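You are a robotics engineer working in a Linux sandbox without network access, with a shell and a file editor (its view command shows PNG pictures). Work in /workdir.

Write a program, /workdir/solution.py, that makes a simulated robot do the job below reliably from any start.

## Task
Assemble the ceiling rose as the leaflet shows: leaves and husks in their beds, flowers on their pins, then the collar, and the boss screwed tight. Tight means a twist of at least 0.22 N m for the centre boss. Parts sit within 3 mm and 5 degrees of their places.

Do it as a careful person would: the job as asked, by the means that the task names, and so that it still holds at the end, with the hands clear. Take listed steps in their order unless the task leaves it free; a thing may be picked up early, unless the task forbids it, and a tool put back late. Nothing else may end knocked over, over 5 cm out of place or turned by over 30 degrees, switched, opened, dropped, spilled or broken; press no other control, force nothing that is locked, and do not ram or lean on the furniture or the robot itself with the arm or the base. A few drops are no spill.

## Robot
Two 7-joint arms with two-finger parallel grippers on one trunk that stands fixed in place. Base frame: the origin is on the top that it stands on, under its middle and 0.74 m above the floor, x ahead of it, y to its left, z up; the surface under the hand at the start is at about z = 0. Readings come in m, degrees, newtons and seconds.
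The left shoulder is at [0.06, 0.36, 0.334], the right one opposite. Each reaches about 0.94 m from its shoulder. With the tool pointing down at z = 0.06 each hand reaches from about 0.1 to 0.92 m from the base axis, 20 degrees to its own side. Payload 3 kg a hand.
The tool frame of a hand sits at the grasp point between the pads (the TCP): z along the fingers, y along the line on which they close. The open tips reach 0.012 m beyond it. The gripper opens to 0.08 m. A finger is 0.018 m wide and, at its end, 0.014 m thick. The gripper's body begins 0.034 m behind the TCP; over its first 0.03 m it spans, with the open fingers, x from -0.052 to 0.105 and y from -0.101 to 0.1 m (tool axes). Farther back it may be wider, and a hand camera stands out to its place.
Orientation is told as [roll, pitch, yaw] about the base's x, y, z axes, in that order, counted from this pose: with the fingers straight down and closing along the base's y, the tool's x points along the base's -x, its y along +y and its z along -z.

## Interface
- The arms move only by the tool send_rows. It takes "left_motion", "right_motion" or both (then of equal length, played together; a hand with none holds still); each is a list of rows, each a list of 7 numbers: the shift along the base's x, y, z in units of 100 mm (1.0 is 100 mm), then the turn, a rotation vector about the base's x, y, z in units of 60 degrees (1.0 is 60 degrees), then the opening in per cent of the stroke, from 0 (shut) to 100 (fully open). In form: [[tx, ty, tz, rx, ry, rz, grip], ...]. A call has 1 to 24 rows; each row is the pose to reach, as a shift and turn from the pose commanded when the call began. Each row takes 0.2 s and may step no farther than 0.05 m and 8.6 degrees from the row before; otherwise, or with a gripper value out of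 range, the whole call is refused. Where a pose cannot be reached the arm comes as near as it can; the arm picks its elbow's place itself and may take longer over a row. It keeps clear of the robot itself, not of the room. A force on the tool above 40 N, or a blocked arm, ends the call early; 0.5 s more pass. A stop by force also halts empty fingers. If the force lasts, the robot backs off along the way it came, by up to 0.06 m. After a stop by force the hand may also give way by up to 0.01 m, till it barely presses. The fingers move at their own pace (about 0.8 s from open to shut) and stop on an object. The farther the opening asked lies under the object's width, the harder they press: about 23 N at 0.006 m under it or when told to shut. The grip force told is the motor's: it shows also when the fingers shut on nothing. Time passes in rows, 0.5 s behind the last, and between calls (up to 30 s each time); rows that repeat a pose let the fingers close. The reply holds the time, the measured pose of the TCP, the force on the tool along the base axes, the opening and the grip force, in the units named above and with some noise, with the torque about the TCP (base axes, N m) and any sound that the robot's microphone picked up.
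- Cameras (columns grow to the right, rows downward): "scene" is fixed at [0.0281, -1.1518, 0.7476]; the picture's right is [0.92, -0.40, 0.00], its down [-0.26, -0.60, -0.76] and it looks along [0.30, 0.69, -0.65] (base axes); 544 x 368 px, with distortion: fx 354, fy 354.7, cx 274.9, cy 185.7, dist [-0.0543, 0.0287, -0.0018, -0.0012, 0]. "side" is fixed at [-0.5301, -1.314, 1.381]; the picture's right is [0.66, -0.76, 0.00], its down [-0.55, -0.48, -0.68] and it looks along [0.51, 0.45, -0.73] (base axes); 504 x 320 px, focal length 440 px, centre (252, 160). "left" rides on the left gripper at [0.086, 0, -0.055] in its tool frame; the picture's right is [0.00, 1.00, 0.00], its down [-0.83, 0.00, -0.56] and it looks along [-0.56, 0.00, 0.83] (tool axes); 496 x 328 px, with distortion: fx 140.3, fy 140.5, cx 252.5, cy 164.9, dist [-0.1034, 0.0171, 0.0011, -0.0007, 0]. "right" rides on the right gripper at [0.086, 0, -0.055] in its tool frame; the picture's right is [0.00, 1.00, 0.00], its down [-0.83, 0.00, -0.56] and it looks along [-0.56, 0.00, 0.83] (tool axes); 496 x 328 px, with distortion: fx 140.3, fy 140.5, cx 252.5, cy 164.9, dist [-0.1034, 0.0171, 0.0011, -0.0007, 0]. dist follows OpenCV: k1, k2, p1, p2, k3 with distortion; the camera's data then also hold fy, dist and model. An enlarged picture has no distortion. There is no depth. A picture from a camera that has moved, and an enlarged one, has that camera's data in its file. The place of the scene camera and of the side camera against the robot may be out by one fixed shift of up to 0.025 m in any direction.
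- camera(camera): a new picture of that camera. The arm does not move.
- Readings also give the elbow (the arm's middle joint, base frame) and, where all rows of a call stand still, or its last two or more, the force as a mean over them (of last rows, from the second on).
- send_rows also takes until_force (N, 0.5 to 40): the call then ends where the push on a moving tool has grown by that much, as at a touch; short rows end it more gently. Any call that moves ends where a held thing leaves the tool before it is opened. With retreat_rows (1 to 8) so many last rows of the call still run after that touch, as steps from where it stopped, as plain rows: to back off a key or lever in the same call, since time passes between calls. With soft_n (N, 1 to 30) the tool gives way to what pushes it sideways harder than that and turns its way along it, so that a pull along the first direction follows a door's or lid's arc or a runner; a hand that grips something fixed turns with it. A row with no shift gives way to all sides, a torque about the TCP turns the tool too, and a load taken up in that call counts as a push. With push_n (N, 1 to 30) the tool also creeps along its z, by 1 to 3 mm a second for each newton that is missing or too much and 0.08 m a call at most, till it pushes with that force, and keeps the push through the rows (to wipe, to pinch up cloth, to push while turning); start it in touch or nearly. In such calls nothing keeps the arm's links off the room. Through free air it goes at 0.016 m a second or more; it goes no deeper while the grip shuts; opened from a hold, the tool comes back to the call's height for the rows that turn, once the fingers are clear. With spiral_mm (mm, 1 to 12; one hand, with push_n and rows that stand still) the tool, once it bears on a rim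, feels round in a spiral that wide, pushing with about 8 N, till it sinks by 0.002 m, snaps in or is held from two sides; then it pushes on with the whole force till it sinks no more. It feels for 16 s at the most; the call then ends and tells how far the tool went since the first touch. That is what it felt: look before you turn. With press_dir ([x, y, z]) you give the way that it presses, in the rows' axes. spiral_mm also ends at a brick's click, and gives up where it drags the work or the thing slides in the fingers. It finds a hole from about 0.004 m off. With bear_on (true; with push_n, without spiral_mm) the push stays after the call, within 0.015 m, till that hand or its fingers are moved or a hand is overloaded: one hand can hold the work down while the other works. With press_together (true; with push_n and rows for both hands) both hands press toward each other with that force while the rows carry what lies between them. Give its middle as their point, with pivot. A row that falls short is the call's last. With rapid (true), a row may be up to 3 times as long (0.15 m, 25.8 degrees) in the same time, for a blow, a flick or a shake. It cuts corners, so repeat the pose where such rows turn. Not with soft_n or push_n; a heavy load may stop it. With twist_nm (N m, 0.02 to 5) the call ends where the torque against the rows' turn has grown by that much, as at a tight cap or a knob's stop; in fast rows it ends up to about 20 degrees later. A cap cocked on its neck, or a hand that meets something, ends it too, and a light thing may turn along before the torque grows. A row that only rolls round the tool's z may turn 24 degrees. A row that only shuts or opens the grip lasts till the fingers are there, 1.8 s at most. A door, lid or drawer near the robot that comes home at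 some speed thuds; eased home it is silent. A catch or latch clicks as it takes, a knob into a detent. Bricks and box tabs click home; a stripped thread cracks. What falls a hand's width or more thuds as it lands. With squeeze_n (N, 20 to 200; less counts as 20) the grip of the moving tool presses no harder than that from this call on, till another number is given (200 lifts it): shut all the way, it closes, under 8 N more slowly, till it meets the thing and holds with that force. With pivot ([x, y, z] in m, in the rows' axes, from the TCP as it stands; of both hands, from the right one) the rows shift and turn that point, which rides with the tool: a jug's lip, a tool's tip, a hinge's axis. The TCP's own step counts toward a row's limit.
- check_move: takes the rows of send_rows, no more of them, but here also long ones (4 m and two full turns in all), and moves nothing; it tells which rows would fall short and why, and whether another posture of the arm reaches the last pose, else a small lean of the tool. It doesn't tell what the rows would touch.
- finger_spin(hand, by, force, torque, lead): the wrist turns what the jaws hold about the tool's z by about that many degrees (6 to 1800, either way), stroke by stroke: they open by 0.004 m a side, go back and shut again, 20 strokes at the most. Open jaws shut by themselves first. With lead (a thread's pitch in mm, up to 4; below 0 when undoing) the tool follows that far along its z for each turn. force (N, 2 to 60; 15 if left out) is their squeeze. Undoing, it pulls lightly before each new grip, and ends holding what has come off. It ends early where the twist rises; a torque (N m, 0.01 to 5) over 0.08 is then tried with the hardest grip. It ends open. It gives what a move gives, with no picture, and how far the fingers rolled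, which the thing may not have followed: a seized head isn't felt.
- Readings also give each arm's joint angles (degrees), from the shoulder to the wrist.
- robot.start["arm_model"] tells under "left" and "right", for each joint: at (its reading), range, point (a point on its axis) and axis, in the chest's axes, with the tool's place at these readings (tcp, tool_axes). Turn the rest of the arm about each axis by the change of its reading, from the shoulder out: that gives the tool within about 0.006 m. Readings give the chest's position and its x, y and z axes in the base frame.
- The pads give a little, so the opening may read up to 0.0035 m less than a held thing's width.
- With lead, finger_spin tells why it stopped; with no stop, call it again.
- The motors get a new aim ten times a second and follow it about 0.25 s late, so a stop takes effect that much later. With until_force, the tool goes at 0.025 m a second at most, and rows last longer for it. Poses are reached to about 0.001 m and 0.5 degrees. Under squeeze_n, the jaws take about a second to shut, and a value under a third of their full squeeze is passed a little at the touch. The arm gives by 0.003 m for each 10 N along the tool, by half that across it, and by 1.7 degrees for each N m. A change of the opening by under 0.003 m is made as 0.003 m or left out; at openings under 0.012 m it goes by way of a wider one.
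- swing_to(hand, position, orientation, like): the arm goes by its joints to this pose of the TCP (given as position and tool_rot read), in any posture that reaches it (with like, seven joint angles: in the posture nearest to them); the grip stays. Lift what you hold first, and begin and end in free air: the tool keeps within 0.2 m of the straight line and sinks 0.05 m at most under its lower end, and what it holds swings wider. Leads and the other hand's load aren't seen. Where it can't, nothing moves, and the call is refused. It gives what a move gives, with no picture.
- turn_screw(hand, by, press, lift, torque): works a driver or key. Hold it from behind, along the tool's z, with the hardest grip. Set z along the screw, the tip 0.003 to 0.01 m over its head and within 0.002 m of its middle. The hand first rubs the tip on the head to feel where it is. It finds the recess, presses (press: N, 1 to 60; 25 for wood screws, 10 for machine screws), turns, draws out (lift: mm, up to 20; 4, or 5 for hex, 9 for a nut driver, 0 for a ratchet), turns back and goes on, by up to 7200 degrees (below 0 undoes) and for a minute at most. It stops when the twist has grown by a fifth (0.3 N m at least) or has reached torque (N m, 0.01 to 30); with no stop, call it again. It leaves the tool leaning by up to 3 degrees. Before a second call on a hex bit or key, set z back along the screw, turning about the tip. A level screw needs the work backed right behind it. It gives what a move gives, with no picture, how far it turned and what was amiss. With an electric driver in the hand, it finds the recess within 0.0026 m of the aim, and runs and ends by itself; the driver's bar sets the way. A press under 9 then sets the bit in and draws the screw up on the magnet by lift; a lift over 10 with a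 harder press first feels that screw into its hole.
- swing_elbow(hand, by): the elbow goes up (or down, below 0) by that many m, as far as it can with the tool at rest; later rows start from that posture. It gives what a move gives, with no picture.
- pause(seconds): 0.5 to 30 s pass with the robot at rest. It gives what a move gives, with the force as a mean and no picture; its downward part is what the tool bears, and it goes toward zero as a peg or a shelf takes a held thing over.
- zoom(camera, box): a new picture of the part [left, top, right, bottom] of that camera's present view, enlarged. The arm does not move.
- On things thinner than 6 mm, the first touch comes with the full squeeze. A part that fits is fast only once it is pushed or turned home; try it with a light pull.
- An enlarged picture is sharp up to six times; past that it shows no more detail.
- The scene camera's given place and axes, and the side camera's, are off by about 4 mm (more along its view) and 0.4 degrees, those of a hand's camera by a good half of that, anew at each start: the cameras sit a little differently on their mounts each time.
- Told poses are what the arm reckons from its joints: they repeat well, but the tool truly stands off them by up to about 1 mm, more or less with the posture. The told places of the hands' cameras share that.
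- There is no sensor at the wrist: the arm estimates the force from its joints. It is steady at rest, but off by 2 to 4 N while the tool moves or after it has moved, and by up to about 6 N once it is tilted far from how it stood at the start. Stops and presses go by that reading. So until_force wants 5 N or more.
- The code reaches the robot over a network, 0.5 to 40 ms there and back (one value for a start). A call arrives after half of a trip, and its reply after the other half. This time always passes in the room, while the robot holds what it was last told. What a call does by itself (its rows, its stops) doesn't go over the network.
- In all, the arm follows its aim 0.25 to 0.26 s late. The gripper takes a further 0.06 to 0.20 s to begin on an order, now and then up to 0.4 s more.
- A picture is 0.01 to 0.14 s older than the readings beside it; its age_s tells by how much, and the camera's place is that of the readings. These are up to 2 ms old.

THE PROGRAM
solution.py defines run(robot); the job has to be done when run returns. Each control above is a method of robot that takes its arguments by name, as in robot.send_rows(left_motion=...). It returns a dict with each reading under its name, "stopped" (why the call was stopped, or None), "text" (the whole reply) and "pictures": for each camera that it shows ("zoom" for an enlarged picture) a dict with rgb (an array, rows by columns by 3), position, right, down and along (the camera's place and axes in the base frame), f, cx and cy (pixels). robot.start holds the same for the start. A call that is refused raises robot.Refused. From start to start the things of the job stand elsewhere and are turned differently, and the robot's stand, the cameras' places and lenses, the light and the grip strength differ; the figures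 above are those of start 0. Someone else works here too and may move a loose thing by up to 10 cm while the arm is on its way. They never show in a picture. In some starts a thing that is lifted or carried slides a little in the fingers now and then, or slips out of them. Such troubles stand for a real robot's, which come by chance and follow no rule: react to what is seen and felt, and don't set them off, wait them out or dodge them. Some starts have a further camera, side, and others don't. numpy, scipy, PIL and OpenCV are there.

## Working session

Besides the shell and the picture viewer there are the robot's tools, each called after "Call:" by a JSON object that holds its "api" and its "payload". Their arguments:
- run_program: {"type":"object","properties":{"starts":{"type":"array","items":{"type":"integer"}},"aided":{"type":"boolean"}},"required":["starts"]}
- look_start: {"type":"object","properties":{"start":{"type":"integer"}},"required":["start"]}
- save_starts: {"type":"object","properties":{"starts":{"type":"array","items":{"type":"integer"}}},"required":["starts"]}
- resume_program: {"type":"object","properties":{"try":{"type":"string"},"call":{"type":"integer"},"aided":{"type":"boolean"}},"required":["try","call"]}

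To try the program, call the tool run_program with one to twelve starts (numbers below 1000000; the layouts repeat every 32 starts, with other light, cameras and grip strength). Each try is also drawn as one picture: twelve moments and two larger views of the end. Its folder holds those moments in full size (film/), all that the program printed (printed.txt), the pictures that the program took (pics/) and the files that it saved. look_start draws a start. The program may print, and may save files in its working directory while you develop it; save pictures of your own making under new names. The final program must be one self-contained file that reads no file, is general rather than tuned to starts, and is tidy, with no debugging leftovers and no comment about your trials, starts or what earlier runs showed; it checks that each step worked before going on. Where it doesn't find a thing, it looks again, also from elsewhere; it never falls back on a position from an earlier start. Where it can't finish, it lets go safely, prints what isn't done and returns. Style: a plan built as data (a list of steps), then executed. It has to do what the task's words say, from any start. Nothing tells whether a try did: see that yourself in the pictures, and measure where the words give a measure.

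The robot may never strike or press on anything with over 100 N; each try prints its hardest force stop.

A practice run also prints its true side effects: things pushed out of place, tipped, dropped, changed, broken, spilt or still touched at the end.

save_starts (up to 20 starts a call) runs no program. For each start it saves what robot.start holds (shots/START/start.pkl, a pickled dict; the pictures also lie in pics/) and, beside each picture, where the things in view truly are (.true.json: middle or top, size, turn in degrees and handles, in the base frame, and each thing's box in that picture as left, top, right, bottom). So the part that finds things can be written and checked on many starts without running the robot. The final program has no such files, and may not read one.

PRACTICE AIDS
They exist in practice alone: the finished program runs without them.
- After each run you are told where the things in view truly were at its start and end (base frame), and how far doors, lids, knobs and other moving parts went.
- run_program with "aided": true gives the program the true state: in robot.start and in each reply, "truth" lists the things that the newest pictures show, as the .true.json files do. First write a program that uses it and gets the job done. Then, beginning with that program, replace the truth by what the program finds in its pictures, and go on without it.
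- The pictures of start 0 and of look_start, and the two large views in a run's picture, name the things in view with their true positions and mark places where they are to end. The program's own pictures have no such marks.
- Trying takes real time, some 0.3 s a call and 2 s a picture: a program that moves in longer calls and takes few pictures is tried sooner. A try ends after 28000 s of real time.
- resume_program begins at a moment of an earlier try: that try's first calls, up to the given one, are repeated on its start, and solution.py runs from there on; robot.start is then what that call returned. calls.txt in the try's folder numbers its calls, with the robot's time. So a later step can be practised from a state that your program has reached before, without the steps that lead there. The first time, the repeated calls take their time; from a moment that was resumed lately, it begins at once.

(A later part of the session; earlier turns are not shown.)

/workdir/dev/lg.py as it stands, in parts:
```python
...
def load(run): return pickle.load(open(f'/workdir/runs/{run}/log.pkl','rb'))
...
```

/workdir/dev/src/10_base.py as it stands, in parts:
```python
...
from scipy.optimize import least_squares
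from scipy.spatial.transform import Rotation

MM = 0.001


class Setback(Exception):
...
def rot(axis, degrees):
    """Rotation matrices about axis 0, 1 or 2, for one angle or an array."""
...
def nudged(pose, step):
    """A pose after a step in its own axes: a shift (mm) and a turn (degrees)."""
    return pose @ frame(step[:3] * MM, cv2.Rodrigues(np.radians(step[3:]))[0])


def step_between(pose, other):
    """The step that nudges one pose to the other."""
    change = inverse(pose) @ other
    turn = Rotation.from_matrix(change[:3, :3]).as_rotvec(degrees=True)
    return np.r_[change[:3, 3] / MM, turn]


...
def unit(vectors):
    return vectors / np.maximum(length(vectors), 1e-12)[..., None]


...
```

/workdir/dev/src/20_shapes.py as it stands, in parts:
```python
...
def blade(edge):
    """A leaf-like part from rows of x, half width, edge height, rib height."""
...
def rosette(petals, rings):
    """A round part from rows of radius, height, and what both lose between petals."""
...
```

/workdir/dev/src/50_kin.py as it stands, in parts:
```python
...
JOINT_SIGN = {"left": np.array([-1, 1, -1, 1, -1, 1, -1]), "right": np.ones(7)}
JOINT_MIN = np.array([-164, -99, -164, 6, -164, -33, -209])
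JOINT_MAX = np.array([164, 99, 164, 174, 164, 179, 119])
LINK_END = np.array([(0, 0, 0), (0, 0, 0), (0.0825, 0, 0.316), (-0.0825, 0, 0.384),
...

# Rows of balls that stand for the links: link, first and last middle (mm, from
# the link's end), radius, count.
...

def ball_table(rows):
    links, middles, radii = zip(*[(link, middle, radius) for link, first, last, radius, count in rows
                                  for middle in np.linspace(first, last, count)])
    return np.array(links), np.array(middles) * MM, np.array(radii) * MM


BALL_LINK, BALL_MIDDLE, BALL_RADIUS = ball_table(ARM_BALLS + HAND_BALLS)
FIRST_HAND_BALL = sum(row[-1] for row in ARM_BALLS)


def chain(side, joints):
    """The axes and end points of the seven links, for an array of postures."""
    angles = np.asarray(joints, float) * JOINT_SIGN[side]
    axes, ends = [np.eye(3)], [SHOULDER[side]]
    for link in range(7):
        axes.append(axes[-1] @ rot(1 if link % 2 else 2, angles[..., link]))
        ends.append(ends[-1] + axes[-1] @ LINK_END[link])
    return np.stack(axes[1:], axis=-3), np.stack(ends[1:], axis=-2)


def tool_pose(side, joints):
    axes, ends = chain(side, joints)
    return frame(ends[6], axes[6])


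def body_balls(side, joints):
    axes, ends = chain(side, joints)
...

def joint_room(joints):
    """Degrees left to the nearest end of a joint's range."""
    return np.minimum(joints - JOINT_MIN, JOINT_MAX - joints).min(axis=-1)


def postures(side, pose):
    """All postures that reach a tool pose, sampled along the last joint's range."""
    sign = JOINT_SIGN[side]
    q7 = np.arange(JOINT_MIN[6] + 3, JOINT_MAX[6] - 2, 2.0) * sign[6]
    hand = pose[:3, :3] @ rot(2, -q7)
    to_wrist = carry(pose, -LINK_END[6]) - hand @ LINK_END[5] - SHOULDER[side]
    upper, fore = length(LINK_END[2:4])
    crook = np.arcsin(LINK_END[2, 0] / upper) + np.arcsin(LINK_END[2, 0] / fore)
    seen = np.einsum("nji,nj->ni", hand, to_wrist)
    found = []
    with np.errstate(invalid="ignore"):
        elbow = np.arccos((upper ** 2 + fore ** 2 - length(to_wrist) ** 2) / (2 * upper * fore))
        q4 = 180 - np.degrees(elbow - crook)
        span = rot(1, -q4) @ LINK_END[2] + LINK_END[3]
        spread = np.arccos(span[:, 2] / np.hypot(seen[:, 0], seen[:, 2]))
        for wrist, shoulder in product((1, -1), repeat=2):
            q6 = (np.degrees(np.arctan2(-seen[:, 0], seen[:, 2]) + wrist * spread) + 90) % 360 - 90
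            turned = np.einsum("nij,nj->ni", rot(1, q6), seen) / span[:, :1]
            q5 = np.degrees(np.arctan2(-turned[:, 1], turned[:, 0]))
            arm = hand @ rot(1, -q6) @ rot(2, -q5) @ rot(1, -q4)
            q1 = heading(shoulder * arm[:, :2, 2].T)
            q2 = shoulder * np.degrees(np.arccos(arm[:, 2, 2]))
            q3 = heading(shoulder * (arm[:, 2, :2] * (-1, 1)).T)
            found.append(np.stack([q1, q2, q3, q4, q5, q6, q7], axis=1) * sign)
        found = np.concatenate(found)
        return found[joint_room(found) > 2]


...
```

View /workdir/view/a.png

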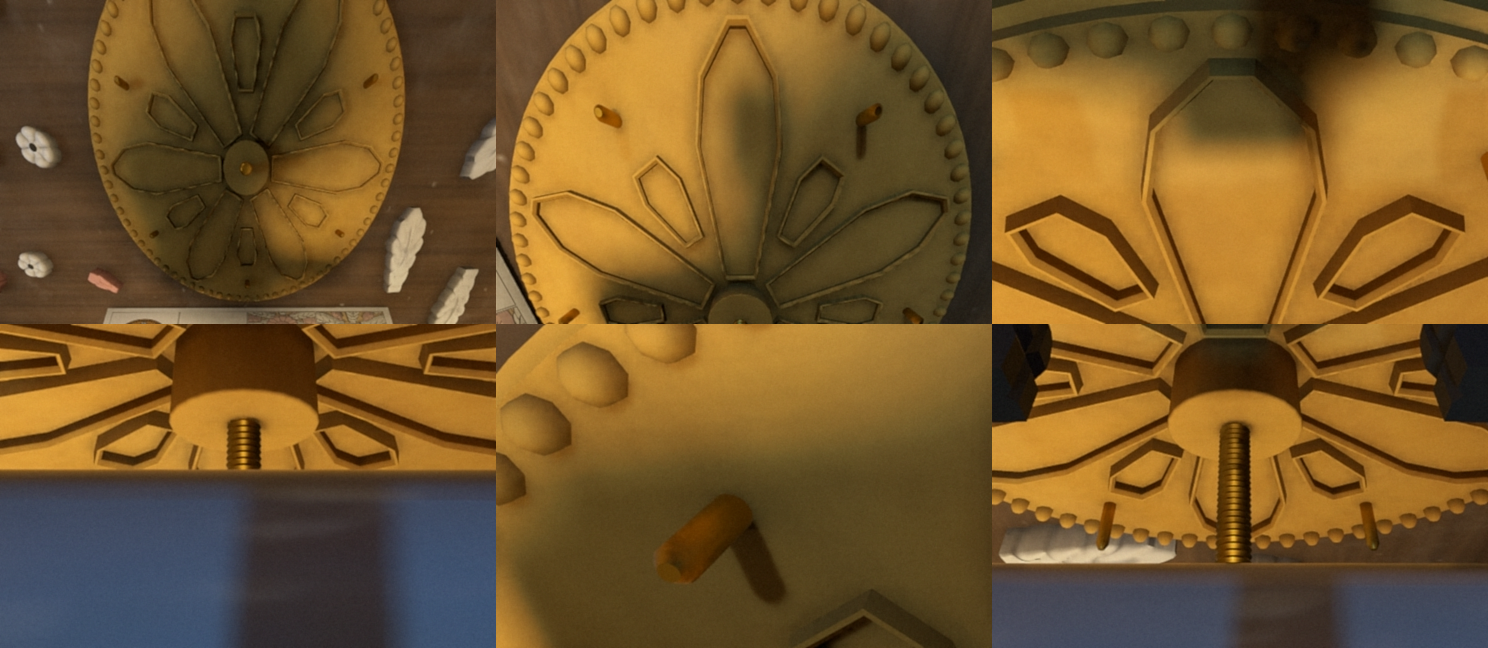

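```bash
cd /workdir/dev && python - <<'E'
from lg import *
L=load('005_start26');Z=[e[3] for e in L if e[0]=='zoom']
for i in (0,4,5,6,7,8,27,37): print(Z[i]['f'],Z[i]['f']/140.3,Z[i]['cx'],Z[i]['cy'],Z[i]['rgb'].shape,Z[i]['right'],Z[i]['position'])
d=pickle.load(open('../shots/0/start.pkl','rb'));print({k:v for k,v in d['pictures']['left'].items() if k!='rgb'})
print(L[1][4]['text'])
E
python -c "
import cv2,numpy as np,glob
fs=[f'/workdir/shots/{s}/pics/000_side.png' for s in range(32)]
import os
fs=[f for f in fs if os.path.exists(f)][:4];print(fs)
ims=[cv2.resize(cv2.imread(f),(630,400)) for f in fs]
im=np.vstack([np.hstack(ims[:2]),np.hstack(ims[2:])]);cv2.imwrite('/workdir/view/a.png',(255*(im/255.)**.7).astype('uint8'))"
```

```text
234.7 1.6728439059158944 247.7 329.0 (324, 496, 3) [0.0021 1.     0.002 ] [ 0.3543 -0.0648  0.3154]
244.4 1.7419814682822523 247.3 342.6 (324, 496, 3) [-4.991e-01  8.666e-01 -4.000e-04] [ 0.2803 -0.1073  0.1858]
427.6 3.0477548111190305 247.7 589.9 (324, 496, 3) [-4.991e-01  8.666e-01 -4.000e-04] [ 0.2803 -0.1073  0.1858]
513.7 3.66143977191732 247.7 384.1 (324, 496, 3) [-4.991e-01  8.665e-01 -4.000e-04] [ 0.2803 -0.1073  0.1858]
607.5 4.330007127583749 408.8 488.9 (324, 496, 3) [-4.992e-01  8.665e-01 -4.000e-04] [ 0.2803 -0.1073  0.1858]
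615.7 4.388453314326443 561.6 723.3 (324, 496, 3) [-4.992e-01  8.665e-01 -4.000e-04] [ 0.2803 -0.1073  0.1858]
717.7 5.115466856735567 247.7 655.1 (324, 496, 3) [7.0e-04 1.0e+00 1.5e-03] [ 0.4815 -0.2588  0.1716]
346.6 2.4704205274411972 247.9 416.7 (324, 496, 3) [-2.0e-04  1.0e+00  4.3e-03] [ 0.5308 -0.5043  0.1701]
{'position': array([ 0.529 , -0.0303,  0.342 ]), 'right': array([-4.e-04,  1.e+00,  8.e-04]), 'down': array([ 8.269e-01, -2.000e-04,  5.623e-01]), 'along': array([ 0.5623,  0.0009, -0.8269]), 'f': 140.3, 'cx': 252.5, 'cy': 164.9, 'fy': 140.5, 'dist': array([-0.1034,  0.0171,  0.0011, -0.0007,  0.    ]), 'model': 'radial', 'age_s': 0.047}
time_s: 5.7
left_position: [0.4502, 0.3499, 0.3002]
left_tool_rot: [0.0, 0.0, 0.0]
left_force: [-0.1, 0.0, 1.2]
left_mean force: [-0.17, 0.03, 1.27]
left_torque: [-0.13, 0.11, 0.0]
left_finger_gap: 0.0799
left_gripper_force: 0.0
left_joint angles: [13.2, -26.0, -11.4, 149.6, -6.0, 56.1, 6.3]
left_elbow: [0.0001, 0.3911, 0.6531]
right_position: [0.4403, -0.0649, 0.26]
right_tool_rot: [0.1, 0.0, -0.1]
right_force: [-0.6, -0.4, -0.5]
right_mean force: [-0.61, 0.24, -0.6]
right_torque: [-0.15, -0.09, 0.02]
right_finger_gap: 0.0799
right_gripper_force: 0.0
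right_joint angles: [6.3, -7.0, 31.3, 137.0, 4.8, 49.0, 34.3]
right_elbow: [0.087, -0.314, 0.6561]
right joints allow a turn about the tool's z of: [120.0, -240.0]
chest position: [0.0001, -0.0001, 0.334]
chest axes: [[1.0, 0.0, 0.0], [0.0, 1.0, 0.0], [0.0, 0.0, 1.0]]
['/workdir/shots/0/pics/000_side.png', '/workdir/shots/1/pics/000_side.png', '/workdir/shots/2/pics/000_side.png', '/workdir/shots/3/pics/000_side.png']
```

View /workdir/view/a.png

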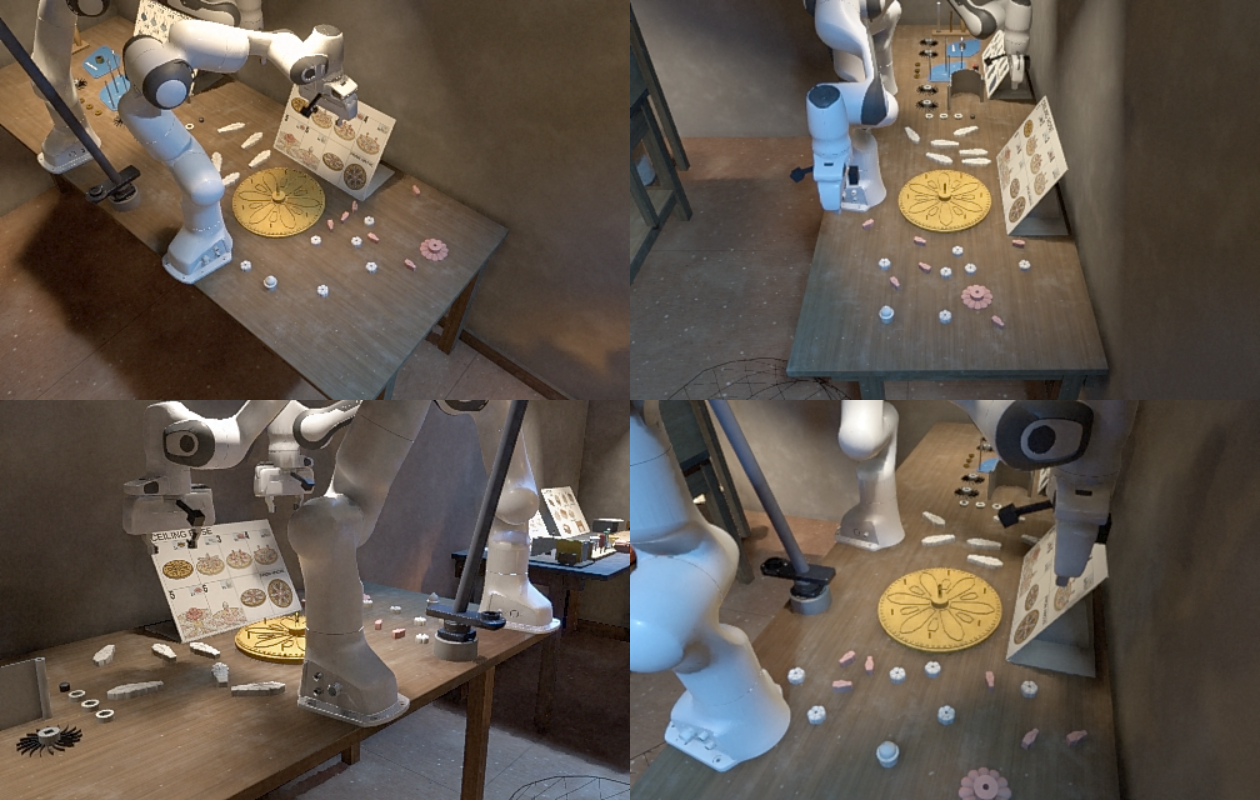

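```bash
cd /workdir/dev/src && python - <<'E'
s=open('10_base.py').read()
s=s.replace("from scipy.spatial.transform import Rotation","from scipy.spatial import ConvexHull\nfrom scipy.spatial.transform import Rotation")
s+='''def between(pose, other, shares):
    """Poses on the straight way from one pose to another."""
    return [nudged(pose, step_between(pose, other) * share) for share in shares]


class Solid:
    """The convex hull of some points, as a thing to keep clear of."""

    def __init__(self, points):
        self.points = np.asarray(points, float)
        faces = np.unique(ConvexHull(self.points).equations[:, :3].round(3), axis=0)
        self.normals = unit(np.concatenate([faces, faces[abs(faces[:, 2]) < 0.5] + (0, 0, 1)]))
        self.offsets = (self.points @ self.normals.T).max(axis=0)
        self.low, self.high = self.points.min(axis=0), self.points.max(axis=0)


def clearance(balls, solids):
    """The gap, up to AMPLE, between some solids and each set of balls (x, y, z, radius)."""
    middles, radii = balls[..., :3].reshape(-1, 3), balls[..., 3].ravel()
    low, high = middles.T - radii - AMPLE, middles.T + radii + AMPLE
    gaps = np.full(len(radii), AMPLE)
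    for solid in solids:
        near = np.flatnonzero(((high > solid.low[:, None]) & (low < solid.high[:, None])).all(axis=0))
        beyond = (middles[near] @ solid.normals.T - solid.offsets).max(axis=1)
        gaps[near] = np.minimum(gaps[near], beyond - radii[near])
    return gaps.reshape(balls.shape[:-1]).min(axis=-1, initial=AMPLE)


def carry_balls(poses, balls):
    """Balls given in a pose's own frame, for one pose or an array of poses."""
    poses = np.asarray(poses)
    middles = balls[:, :3] @ np.swapaxes(poses[..., :3, :3], -1, -2) + poses[..., None, :3, 3]
    return np.concatenate([middles, 0 * middles[..., :1] + balls[:, 3:]], axis=-1)


'''
s=s.replace("MM = 0.001\n","MM = 0.001\nAMPLE = 0.025\n")
open('10_base.py','w').write(s)
E
cat >> 20_shapes.py <<'E'
def ring(radius, height, count=16):
    return rot(2, np.arange(count) * 360 / count) @ (radius, 0, height) * MM


def drum(radius, top):
    return np.concatenate([ring(radius, 0), ring(radius, top)])


def mirrored(half):
    """The corners of a shape, from those on one side of its x axis."""
    half = np.array(half, float)
    return np.concatenate([half * (1, -1, 1), half[::-1]]) * MM


def prism(half, top):
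    return np.concatenate([mirrored([(x, y, z) for x, y in half]) for z in (0, top)])


def block(xs, ys, zs):
    return np.array(list(product(xs, ys, zs))) * MM


@dataclass(eq=False)
class Kind:
    name: str
    pink: bool
    repeats: int         # how often it looks the same in one turn
    entry: float         # from how far over its place it has to go straight down
    grips: list          # x, turn, width and height of the fingertips; the best first
    bulk: list           # clouds of points whose hulls hold it
    surface: np.ndarray


LEAF = Kind(
    "leaf", pink=False, repeats=1, entry=25,
    grips=[(x, turn, width, 7) for x, width in ((12, 38), (30, 36), (-15, 32)) for turn in (0, 180)],
    bulk=[prism([(-53, 8), (14.4, 19), (38, 15), (53, 3)], 19)],
    surface=blade([(-53, 8, 13.7, 14), (-46, 8.6, 13.7, 15), (-42, 8.2, 13.7, 17),
                   (-36, 10.8, 13.7, 18.5), (-26, 12.2, 13.7, 18), (-21.5, 10.9, 13.7, 18.3),
                   (-14, 14.4, 13.7, 19.8), (-4.5, 15.6, 13.7, 19), (0, 13.8, 13.7, 19.6),
                   (6, 17.6, 13.7, 20.4), (15, 18.9, 13.7, 19.4), (21, 14.9, 13.7, 19.7),
                   (26.5, 16.8, 13.7, 20), (38, 14.7, 13.7, 17), (42.5, 9.4, 13.7, 17),
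                   (47, 7.7, 13.7, 16), (53, 3.1, 13.5, 13.5)]))
HUSK = Kind(
    "husk", pink=True, repeats=1, entry=25,
    grips=[(x, turn, 19, tips) for x, tips in ((13, 7), (13, 11)) for turn in (0, 180)]
    + [(0, turn, 38, 7) for turn in (90, 270)],
    bulk=[prism([(-19, 4), (8, 9.5), (19, 6)], 22)],
    surface=blade([(-19, 4, 18.5, 18.5), (-13, 5, 18.7, 20.3), (-9.5, 4.9, 18.7, 21.3),
                   (-3, 7.3, 18.7, 22.3), (6, 8.8, 18.7, 21.8), (9.5, 7.5, 18.7, 21.7),
                   (13, 7.6, 18.7, 21.6), (19, 5.9, 18.5, 18.5)]))
FLOWER = Kind(
    "flower", pink=False, repeats=6, entry=27,
    grips=[(0, turn, 33, tips) for tips in (3.5, 7) for turn in range(0, 360, 60)],
    bulk=[drum(17, 17)],
    surface=rosette(6, [(0, 0, 0, 0), (17, 0, 2.2, 0), (17, 4, 2.2, 0), (17, 9, 2.2, 0),
                        (16.9, 12.5, 2.2, 0.6), (15.6, 15.2, 1.4, 2.6), (13.9, 16.6, 1.5, 2.9),
                        (8, 17.3, 1, 2), (0, 15.6, 0, 0)]))
COLLAR = Kind(
    "collar", pink=True, repeats=12, entry=50,
    grips=[(0, turn, 40, 10) for turn in range(0, 360, 30)],
    bulk=[drum(44, 7), drum(20, 26)],
    surface=rosette(12, [(0, 0, 0, 0), (43.8, 0, 5.4, 0), (43.8, 5.7, 5.4, 0), (40, 7, 6, 2),
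                         (20, 7, 0, 2), (20, 13, 0, 0), (20, 19, 0, 0), (20, 26, 0, 0), (0, 26, 0, 0)]))
BOSS = Kind(
    "boss", pink=False, repeats=12, entry=25,
    grips=[(0, turn, 36, 8) for turn in range(0, 360, 30)],
    bulk=[drum(19, 23), drum(15, 49)],
    surface=rosette(0, [(radius, height, 0, 0) for radius, height in (
        (0, 0), (17, 0), (17, 6), (17, 12), (17, 18.5), (19, 18.5), (19, 23), (15, 23),
        (15, 27), (14.5, 31.5), (10.9, 39.2), (4, 45), (2.2, 48.8), (0, 48.8))]))
KINDS = (LEAF, HUSK, FLOWER, COLLAR, BOSS)

# The backplate's frame lies on the table, with x along a leaf's bed.
PLATE_RADIUS, FLOOR, RIM_TOP, HUB_TOP, STUD_TOP, PIN_RADIUS = 156, 21, 26.3, 41, 82.5, 124
BED_WALLS = {0: [(24.97, 11.15), (96.41, 22.97), (121.23, 18.85), (139.17, 4.6)],
             30: [(56.03, 7.25), (87.3, 13.62), (102.04, 8.96)]}
SECTORS = range(0, 360, 60)
PLATE_BASE = [drum(PLATE_RADIUS + 2, FLOOR)] + [
    prism(wall, RIM_TOP) @ rot(2, turn + sector).T for turn, wall in BED_WALLS.items() for sector in SECTORS]
PLATE_POSTS = [drum(22, HUB_TOP), drum(5, STUD_TOP)] + [
    drum(3, 39) + rot(2, sector + 30) @ (PIN_RADIUS * MM, 0, 0) for sector in SECTORS]
THREAD_PITCH = 1.5


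E
python - <<'E'
s=open('/workdir/dev/src/50_kin.py').read()
a=s.index("def ball_table");b=s.index("def chain")
s=s[:a]+'''def ball_table(rows):
    return np.array([(*middle, radius) for first, last, radius, count in rows
                     for middle in np.linspace(first, last, count)]) * MM


# Balls that stand for the links. Each row gives the first and the last middle
# (mm, from the link's end), the radius and the count.
LINK_BALLS = [ball_table(rows) for rows in (
    [((0, 0, -190), (0, -15, -90), 58, 3), ((0, -35, -40), (0, -70, 0), 60, 2)],
    [((0, 15, 0), (0, 70, 0), 60, 2), ((0, 40, 60), (0, 0, 130), 60, 2), ((0, 0, 185), (0, 0, 240), 57, 2)],
    [((-50, 25, -40), (0, 55, 0), 57, 2)],
    [((82, 0, -384), (82, -55, -384), 56, 2), ((32, -25, -344), (0, 0, -284), 57, 2)],
    [((0, 0, -235), (0, 10, -200), 56, 2), ((0, 60, -150), (0, 85, -60), 38, 3), ((0, 78, 0), (0, 35, 0), 53, 2)],
    [((0, -5, 0), (-45, 0, 0), 47, 2), ((-88, 0, -45), (-88, 0, 25), 47, 3)],
    [((0, 0, -135), (0, 45, -130), 44, 2)])]
HAND_BALLS = ball_table([
    ((0, -78, -62), (0, 78, -62), 26, 9), ((0, -75, -85), (0, 75, -85), 31, 6),
    ((89, 0, -64), (89, 0, -64), 23, 1), ((62, 0, -76), (42, 0, -85), 12, 2),
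    *[((x, -96, -39), (x, 96, -39), 5, 17) for x in (-14, 0, 14)],
    *[((x, -14, z), (x, 14, z), 4, 3) for x, z in ((-34, -50), (-48, -50), (-48, -65), (-48, -80))]])
FINGER_BALLS = ball_table([
    *[((x, y, -4), (x, y, 9.5), 2, 4) for x in (-7, 0, 7) for y in (2, 12)],
    ((0, 13, -13), (0, 17, -26), 10, 2)])


'''+s[b:]
a=s.index("# Rows of balls that stand");b=s.index("def ball_table")
s=s[:a]+"\n"+s[b:]
a=s.index("def tool_pose");b=s.index("def joint_room")
s=s[:a]+'''def link_poses(side, joints):
    """The poses of the seven links; the last is the tool's."""
    axes, ends = chain(side, joints)
    poses = np.tile(np.eye(4), axes.shape[:-2] + (1, 1))
    poses[..., :3, :3], poses[..., :3, 3] = axes, ends
    return np.moveaxis(poses, -3, 0)


def arm_balls(poses, links=range(7)):
    return np.concatenate([carry_balls(poses[link], LINK_BALLS[link]) for link in links], axis=-2)


def finger_balls(opening):
    finger = FINGER_BALLS + (0, opening / 2, 0, 0)
    return np.concatenate([finger, finger * (1, -1, 1, 1)])


'''+s[b:]
s=s.replace("JOINT_MIN = np.array([-164, -99, -164, 6, -164, -33, -209])","JOINT_MIN = np.array([-164, -99, -164, 38, -164, -33, -209])")
s=s.replace("JOINT_MAX = np.array([164, 99, 164, 174, 164, 179, 119])","JOINT_MAX = np.array([164, 99, 164, 174, 164, 140, 119])")
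s=s.replace('''def postures(side, pose):''','''def strain(joints):
    """How awkward postures are: twisted, or near the end of a joint's range."""
    twist = (joints - (0, 20, 0, 120, 0, 60, -45)) / (120, 90, 50, 90, 80, 90, 200)
    return (twist ** 2).sum(axis=-1) + 8 / np.maximum(joint_room(joints), 1)


def postures(side, pose):''')
open('/workdir/dev/src/50_kin.py','w').write(s)
E
cd .. && python - <<'E'
import json,glob
import numpy as np
# geometry hints from the truth of the plate: none beyond size; check start poses against the leaflet region
import pickle
for s in range(32):
    d=pickle.load(open(f'../shots/{s}/start.pkl','rb'))
    print(s,np.round(d['left_position'],2),np.round(d['right_position'],2),d['left_tool_rot'],d['right_tool_rot'],end=' | ' if s%2==0 else '\n')
E
```

```text
0 [ 0.61 -0.03  0.29] [ 0.47 -0.49  0.34] [0.0, 0.0, 0.0] [0.0, 0.0, -0.1] | 1 [ 0.58 -0.06  0.28] [ 0.07 -0.78  0.34] [0.0, 0.1, -0.2] [0.1, 0.0, -0.1]
2 [0.4  0.49 0.27] [0.55 0.04 0.31] [0.3, 0.2, 0.0] [-0.1, -0.1, 0.1] | 3 [0.56 0.37 0.25] [ 0.58 -0.15  0.33] [0.0, 0.0, 0.0] [0.0, -0.2, 0.0]
4 [ 0.57 -0.11  0.32] [ 0.43 -0.52  0.29] [0.0, 0.0, 0.0] [0.0, 0.0, 0.0] | 5 [0.49 0.46 0.32] [ 0.56 -0.06  0.31] [0.0, 0.0, 0.0] [0.0, 0.0, 0.0]
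6 [0.55 0.11 0.25] [ 0.58 -0.36  0.25] [0.0, 0.0, 0.0] [0.0, 0.0, 0.1] | 7 [ 0.55 -0.1   0.31] [ 0.07 -0.78  0.26] [0.0, 0.0, -0.1] [0.0, 0.0, 0.0]
8 [0.43 0.46 0.35] [0.48 0.02 0.36] [0.0, 0.0, 0.0] [0.0, 0.0, 0.1] | 9 [0.47 0.25 0.37] [ 0.58 -0.15  0.29] [0.0, 0.0, 0.1] [0.0, 0.0, 0.0]
10 [ 0.56 -0.05  0.34] [ 0.07 -0.78  0.27] [0.0, 0.0, 0.0] [-0.1, 0.0, 0.1] | 11 [ 0.54 -0.1   0.27] [ 0.07 -0.78  0.27] [0.0, 0.0, 0.0] [0.1, 0.0, 0.0]
12 [0.51 0.44 0.26] [ 0.56 -0.04  0.34] [0.0, 0.1, 0.0] [0.0, 0.0, 0.0] | 13 [0.56 0.21 0.3 ] [ 0.54 -0.14  0.31] [0.0, -0.1, -0.1] [0.0, -0.1, 0.1]
14 [ 0.56 -0.06  0.34] [ 0.07 -0.78  0.28] [-0.1, -0.1, 0.0] [0.0, 0.0, 0.0] | 15 [0.47 0.5  0.32] [ 0.68 -0.04  0.3 ] [0.0, -0.1, -0.2] [0.0, 0.0, 0.0]
16 [ 0.6  -0.    0.34] [ 0.41 -0.44  0.33] [0.0, 0.0, 0.0] [0.1, 0.0, 0.0] | 17 [0.56 0.36 0.36] [ 0.63 -0.2   0.36] [0.0, 0.0, 0.0] [0.0, 0.1, 0.0]
18 [ 0.6  -0.04  0.26] [ 0.41 -0.53  0.29] [0.0, 0.0, 0.0] [0.0, 0.0, 0.0] | 19 [0.65 0.19 0.28] [ 0.58 -0.22  0.31] [0.0, 0.0, 0.0] [0.0, 0.1, 0.0]
20 [0.37 0.4  0.27] [ 0.66 -0.05  0.35] [0.0, 0.0, 0.0] [0.0, 0.0, 0.0] | 21 [0.58 0.32 0.29] [ 0.55 -0.23  0.24] [0.0, 0.0, 0.0] [0.0, 0.0, 0.0]
22 [ 0.61 -0.01  0.27] [ 0.46 -0.49  0.29] [0.0, 0.0, 0.0] [0.0, 0.0, 0.0] | 23 [0.6  0.15 0.32] [ 0.44 -0.33  0.36] [0.0, 0.0, 0.0] [0.0, 0.0, 0.0]
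24 [0.57 0.38 0.27] [ 0.54 -0.13  0.36] [0.0, 0.0, -0.1] [0.0, 0.0, 0.0] | 25 [0.58 0.23 0.31] [ 0.64 -0.26  0.26] [-0.1, 0.0, -0.1] [0.0, 0.0, 0.0]
26 [0.56 0.05 0.34] [ 0.48 -0.43  0.32] [0.0, 0.0, 0.0] [0.0, -0.1, -0.1] | 27 [0.57 0.16 0.34] [ 0.52 -0.3   0.26] [0.0, 0.0, 0.0] [0.0, 0.0, 0.0]
28 [ 0.62 -0.05  0.29] [ 0.35 -0.47  0.26] [-0.1, 0.1, 0.0] [0.0, -0.1, 0.0] | 29 [ 0.55 -0.1   0.34] [ 0.37 -0.52  0.3 ] [-0.1, 0.0, 0.0] [0.0, 0.0, -0.1]
30 [0.45 0.36 0.32] [ 0.56 -0.12  0.36] [0.0, 0.0, 0.0] [0.0, 0.0, -0.1] | 31 [0.46 0.49 0.3 ] [ 0.55 -0.04  0.28] [0.0, 0.0, 0.0] [0.0, 0.0, 0.0]
```

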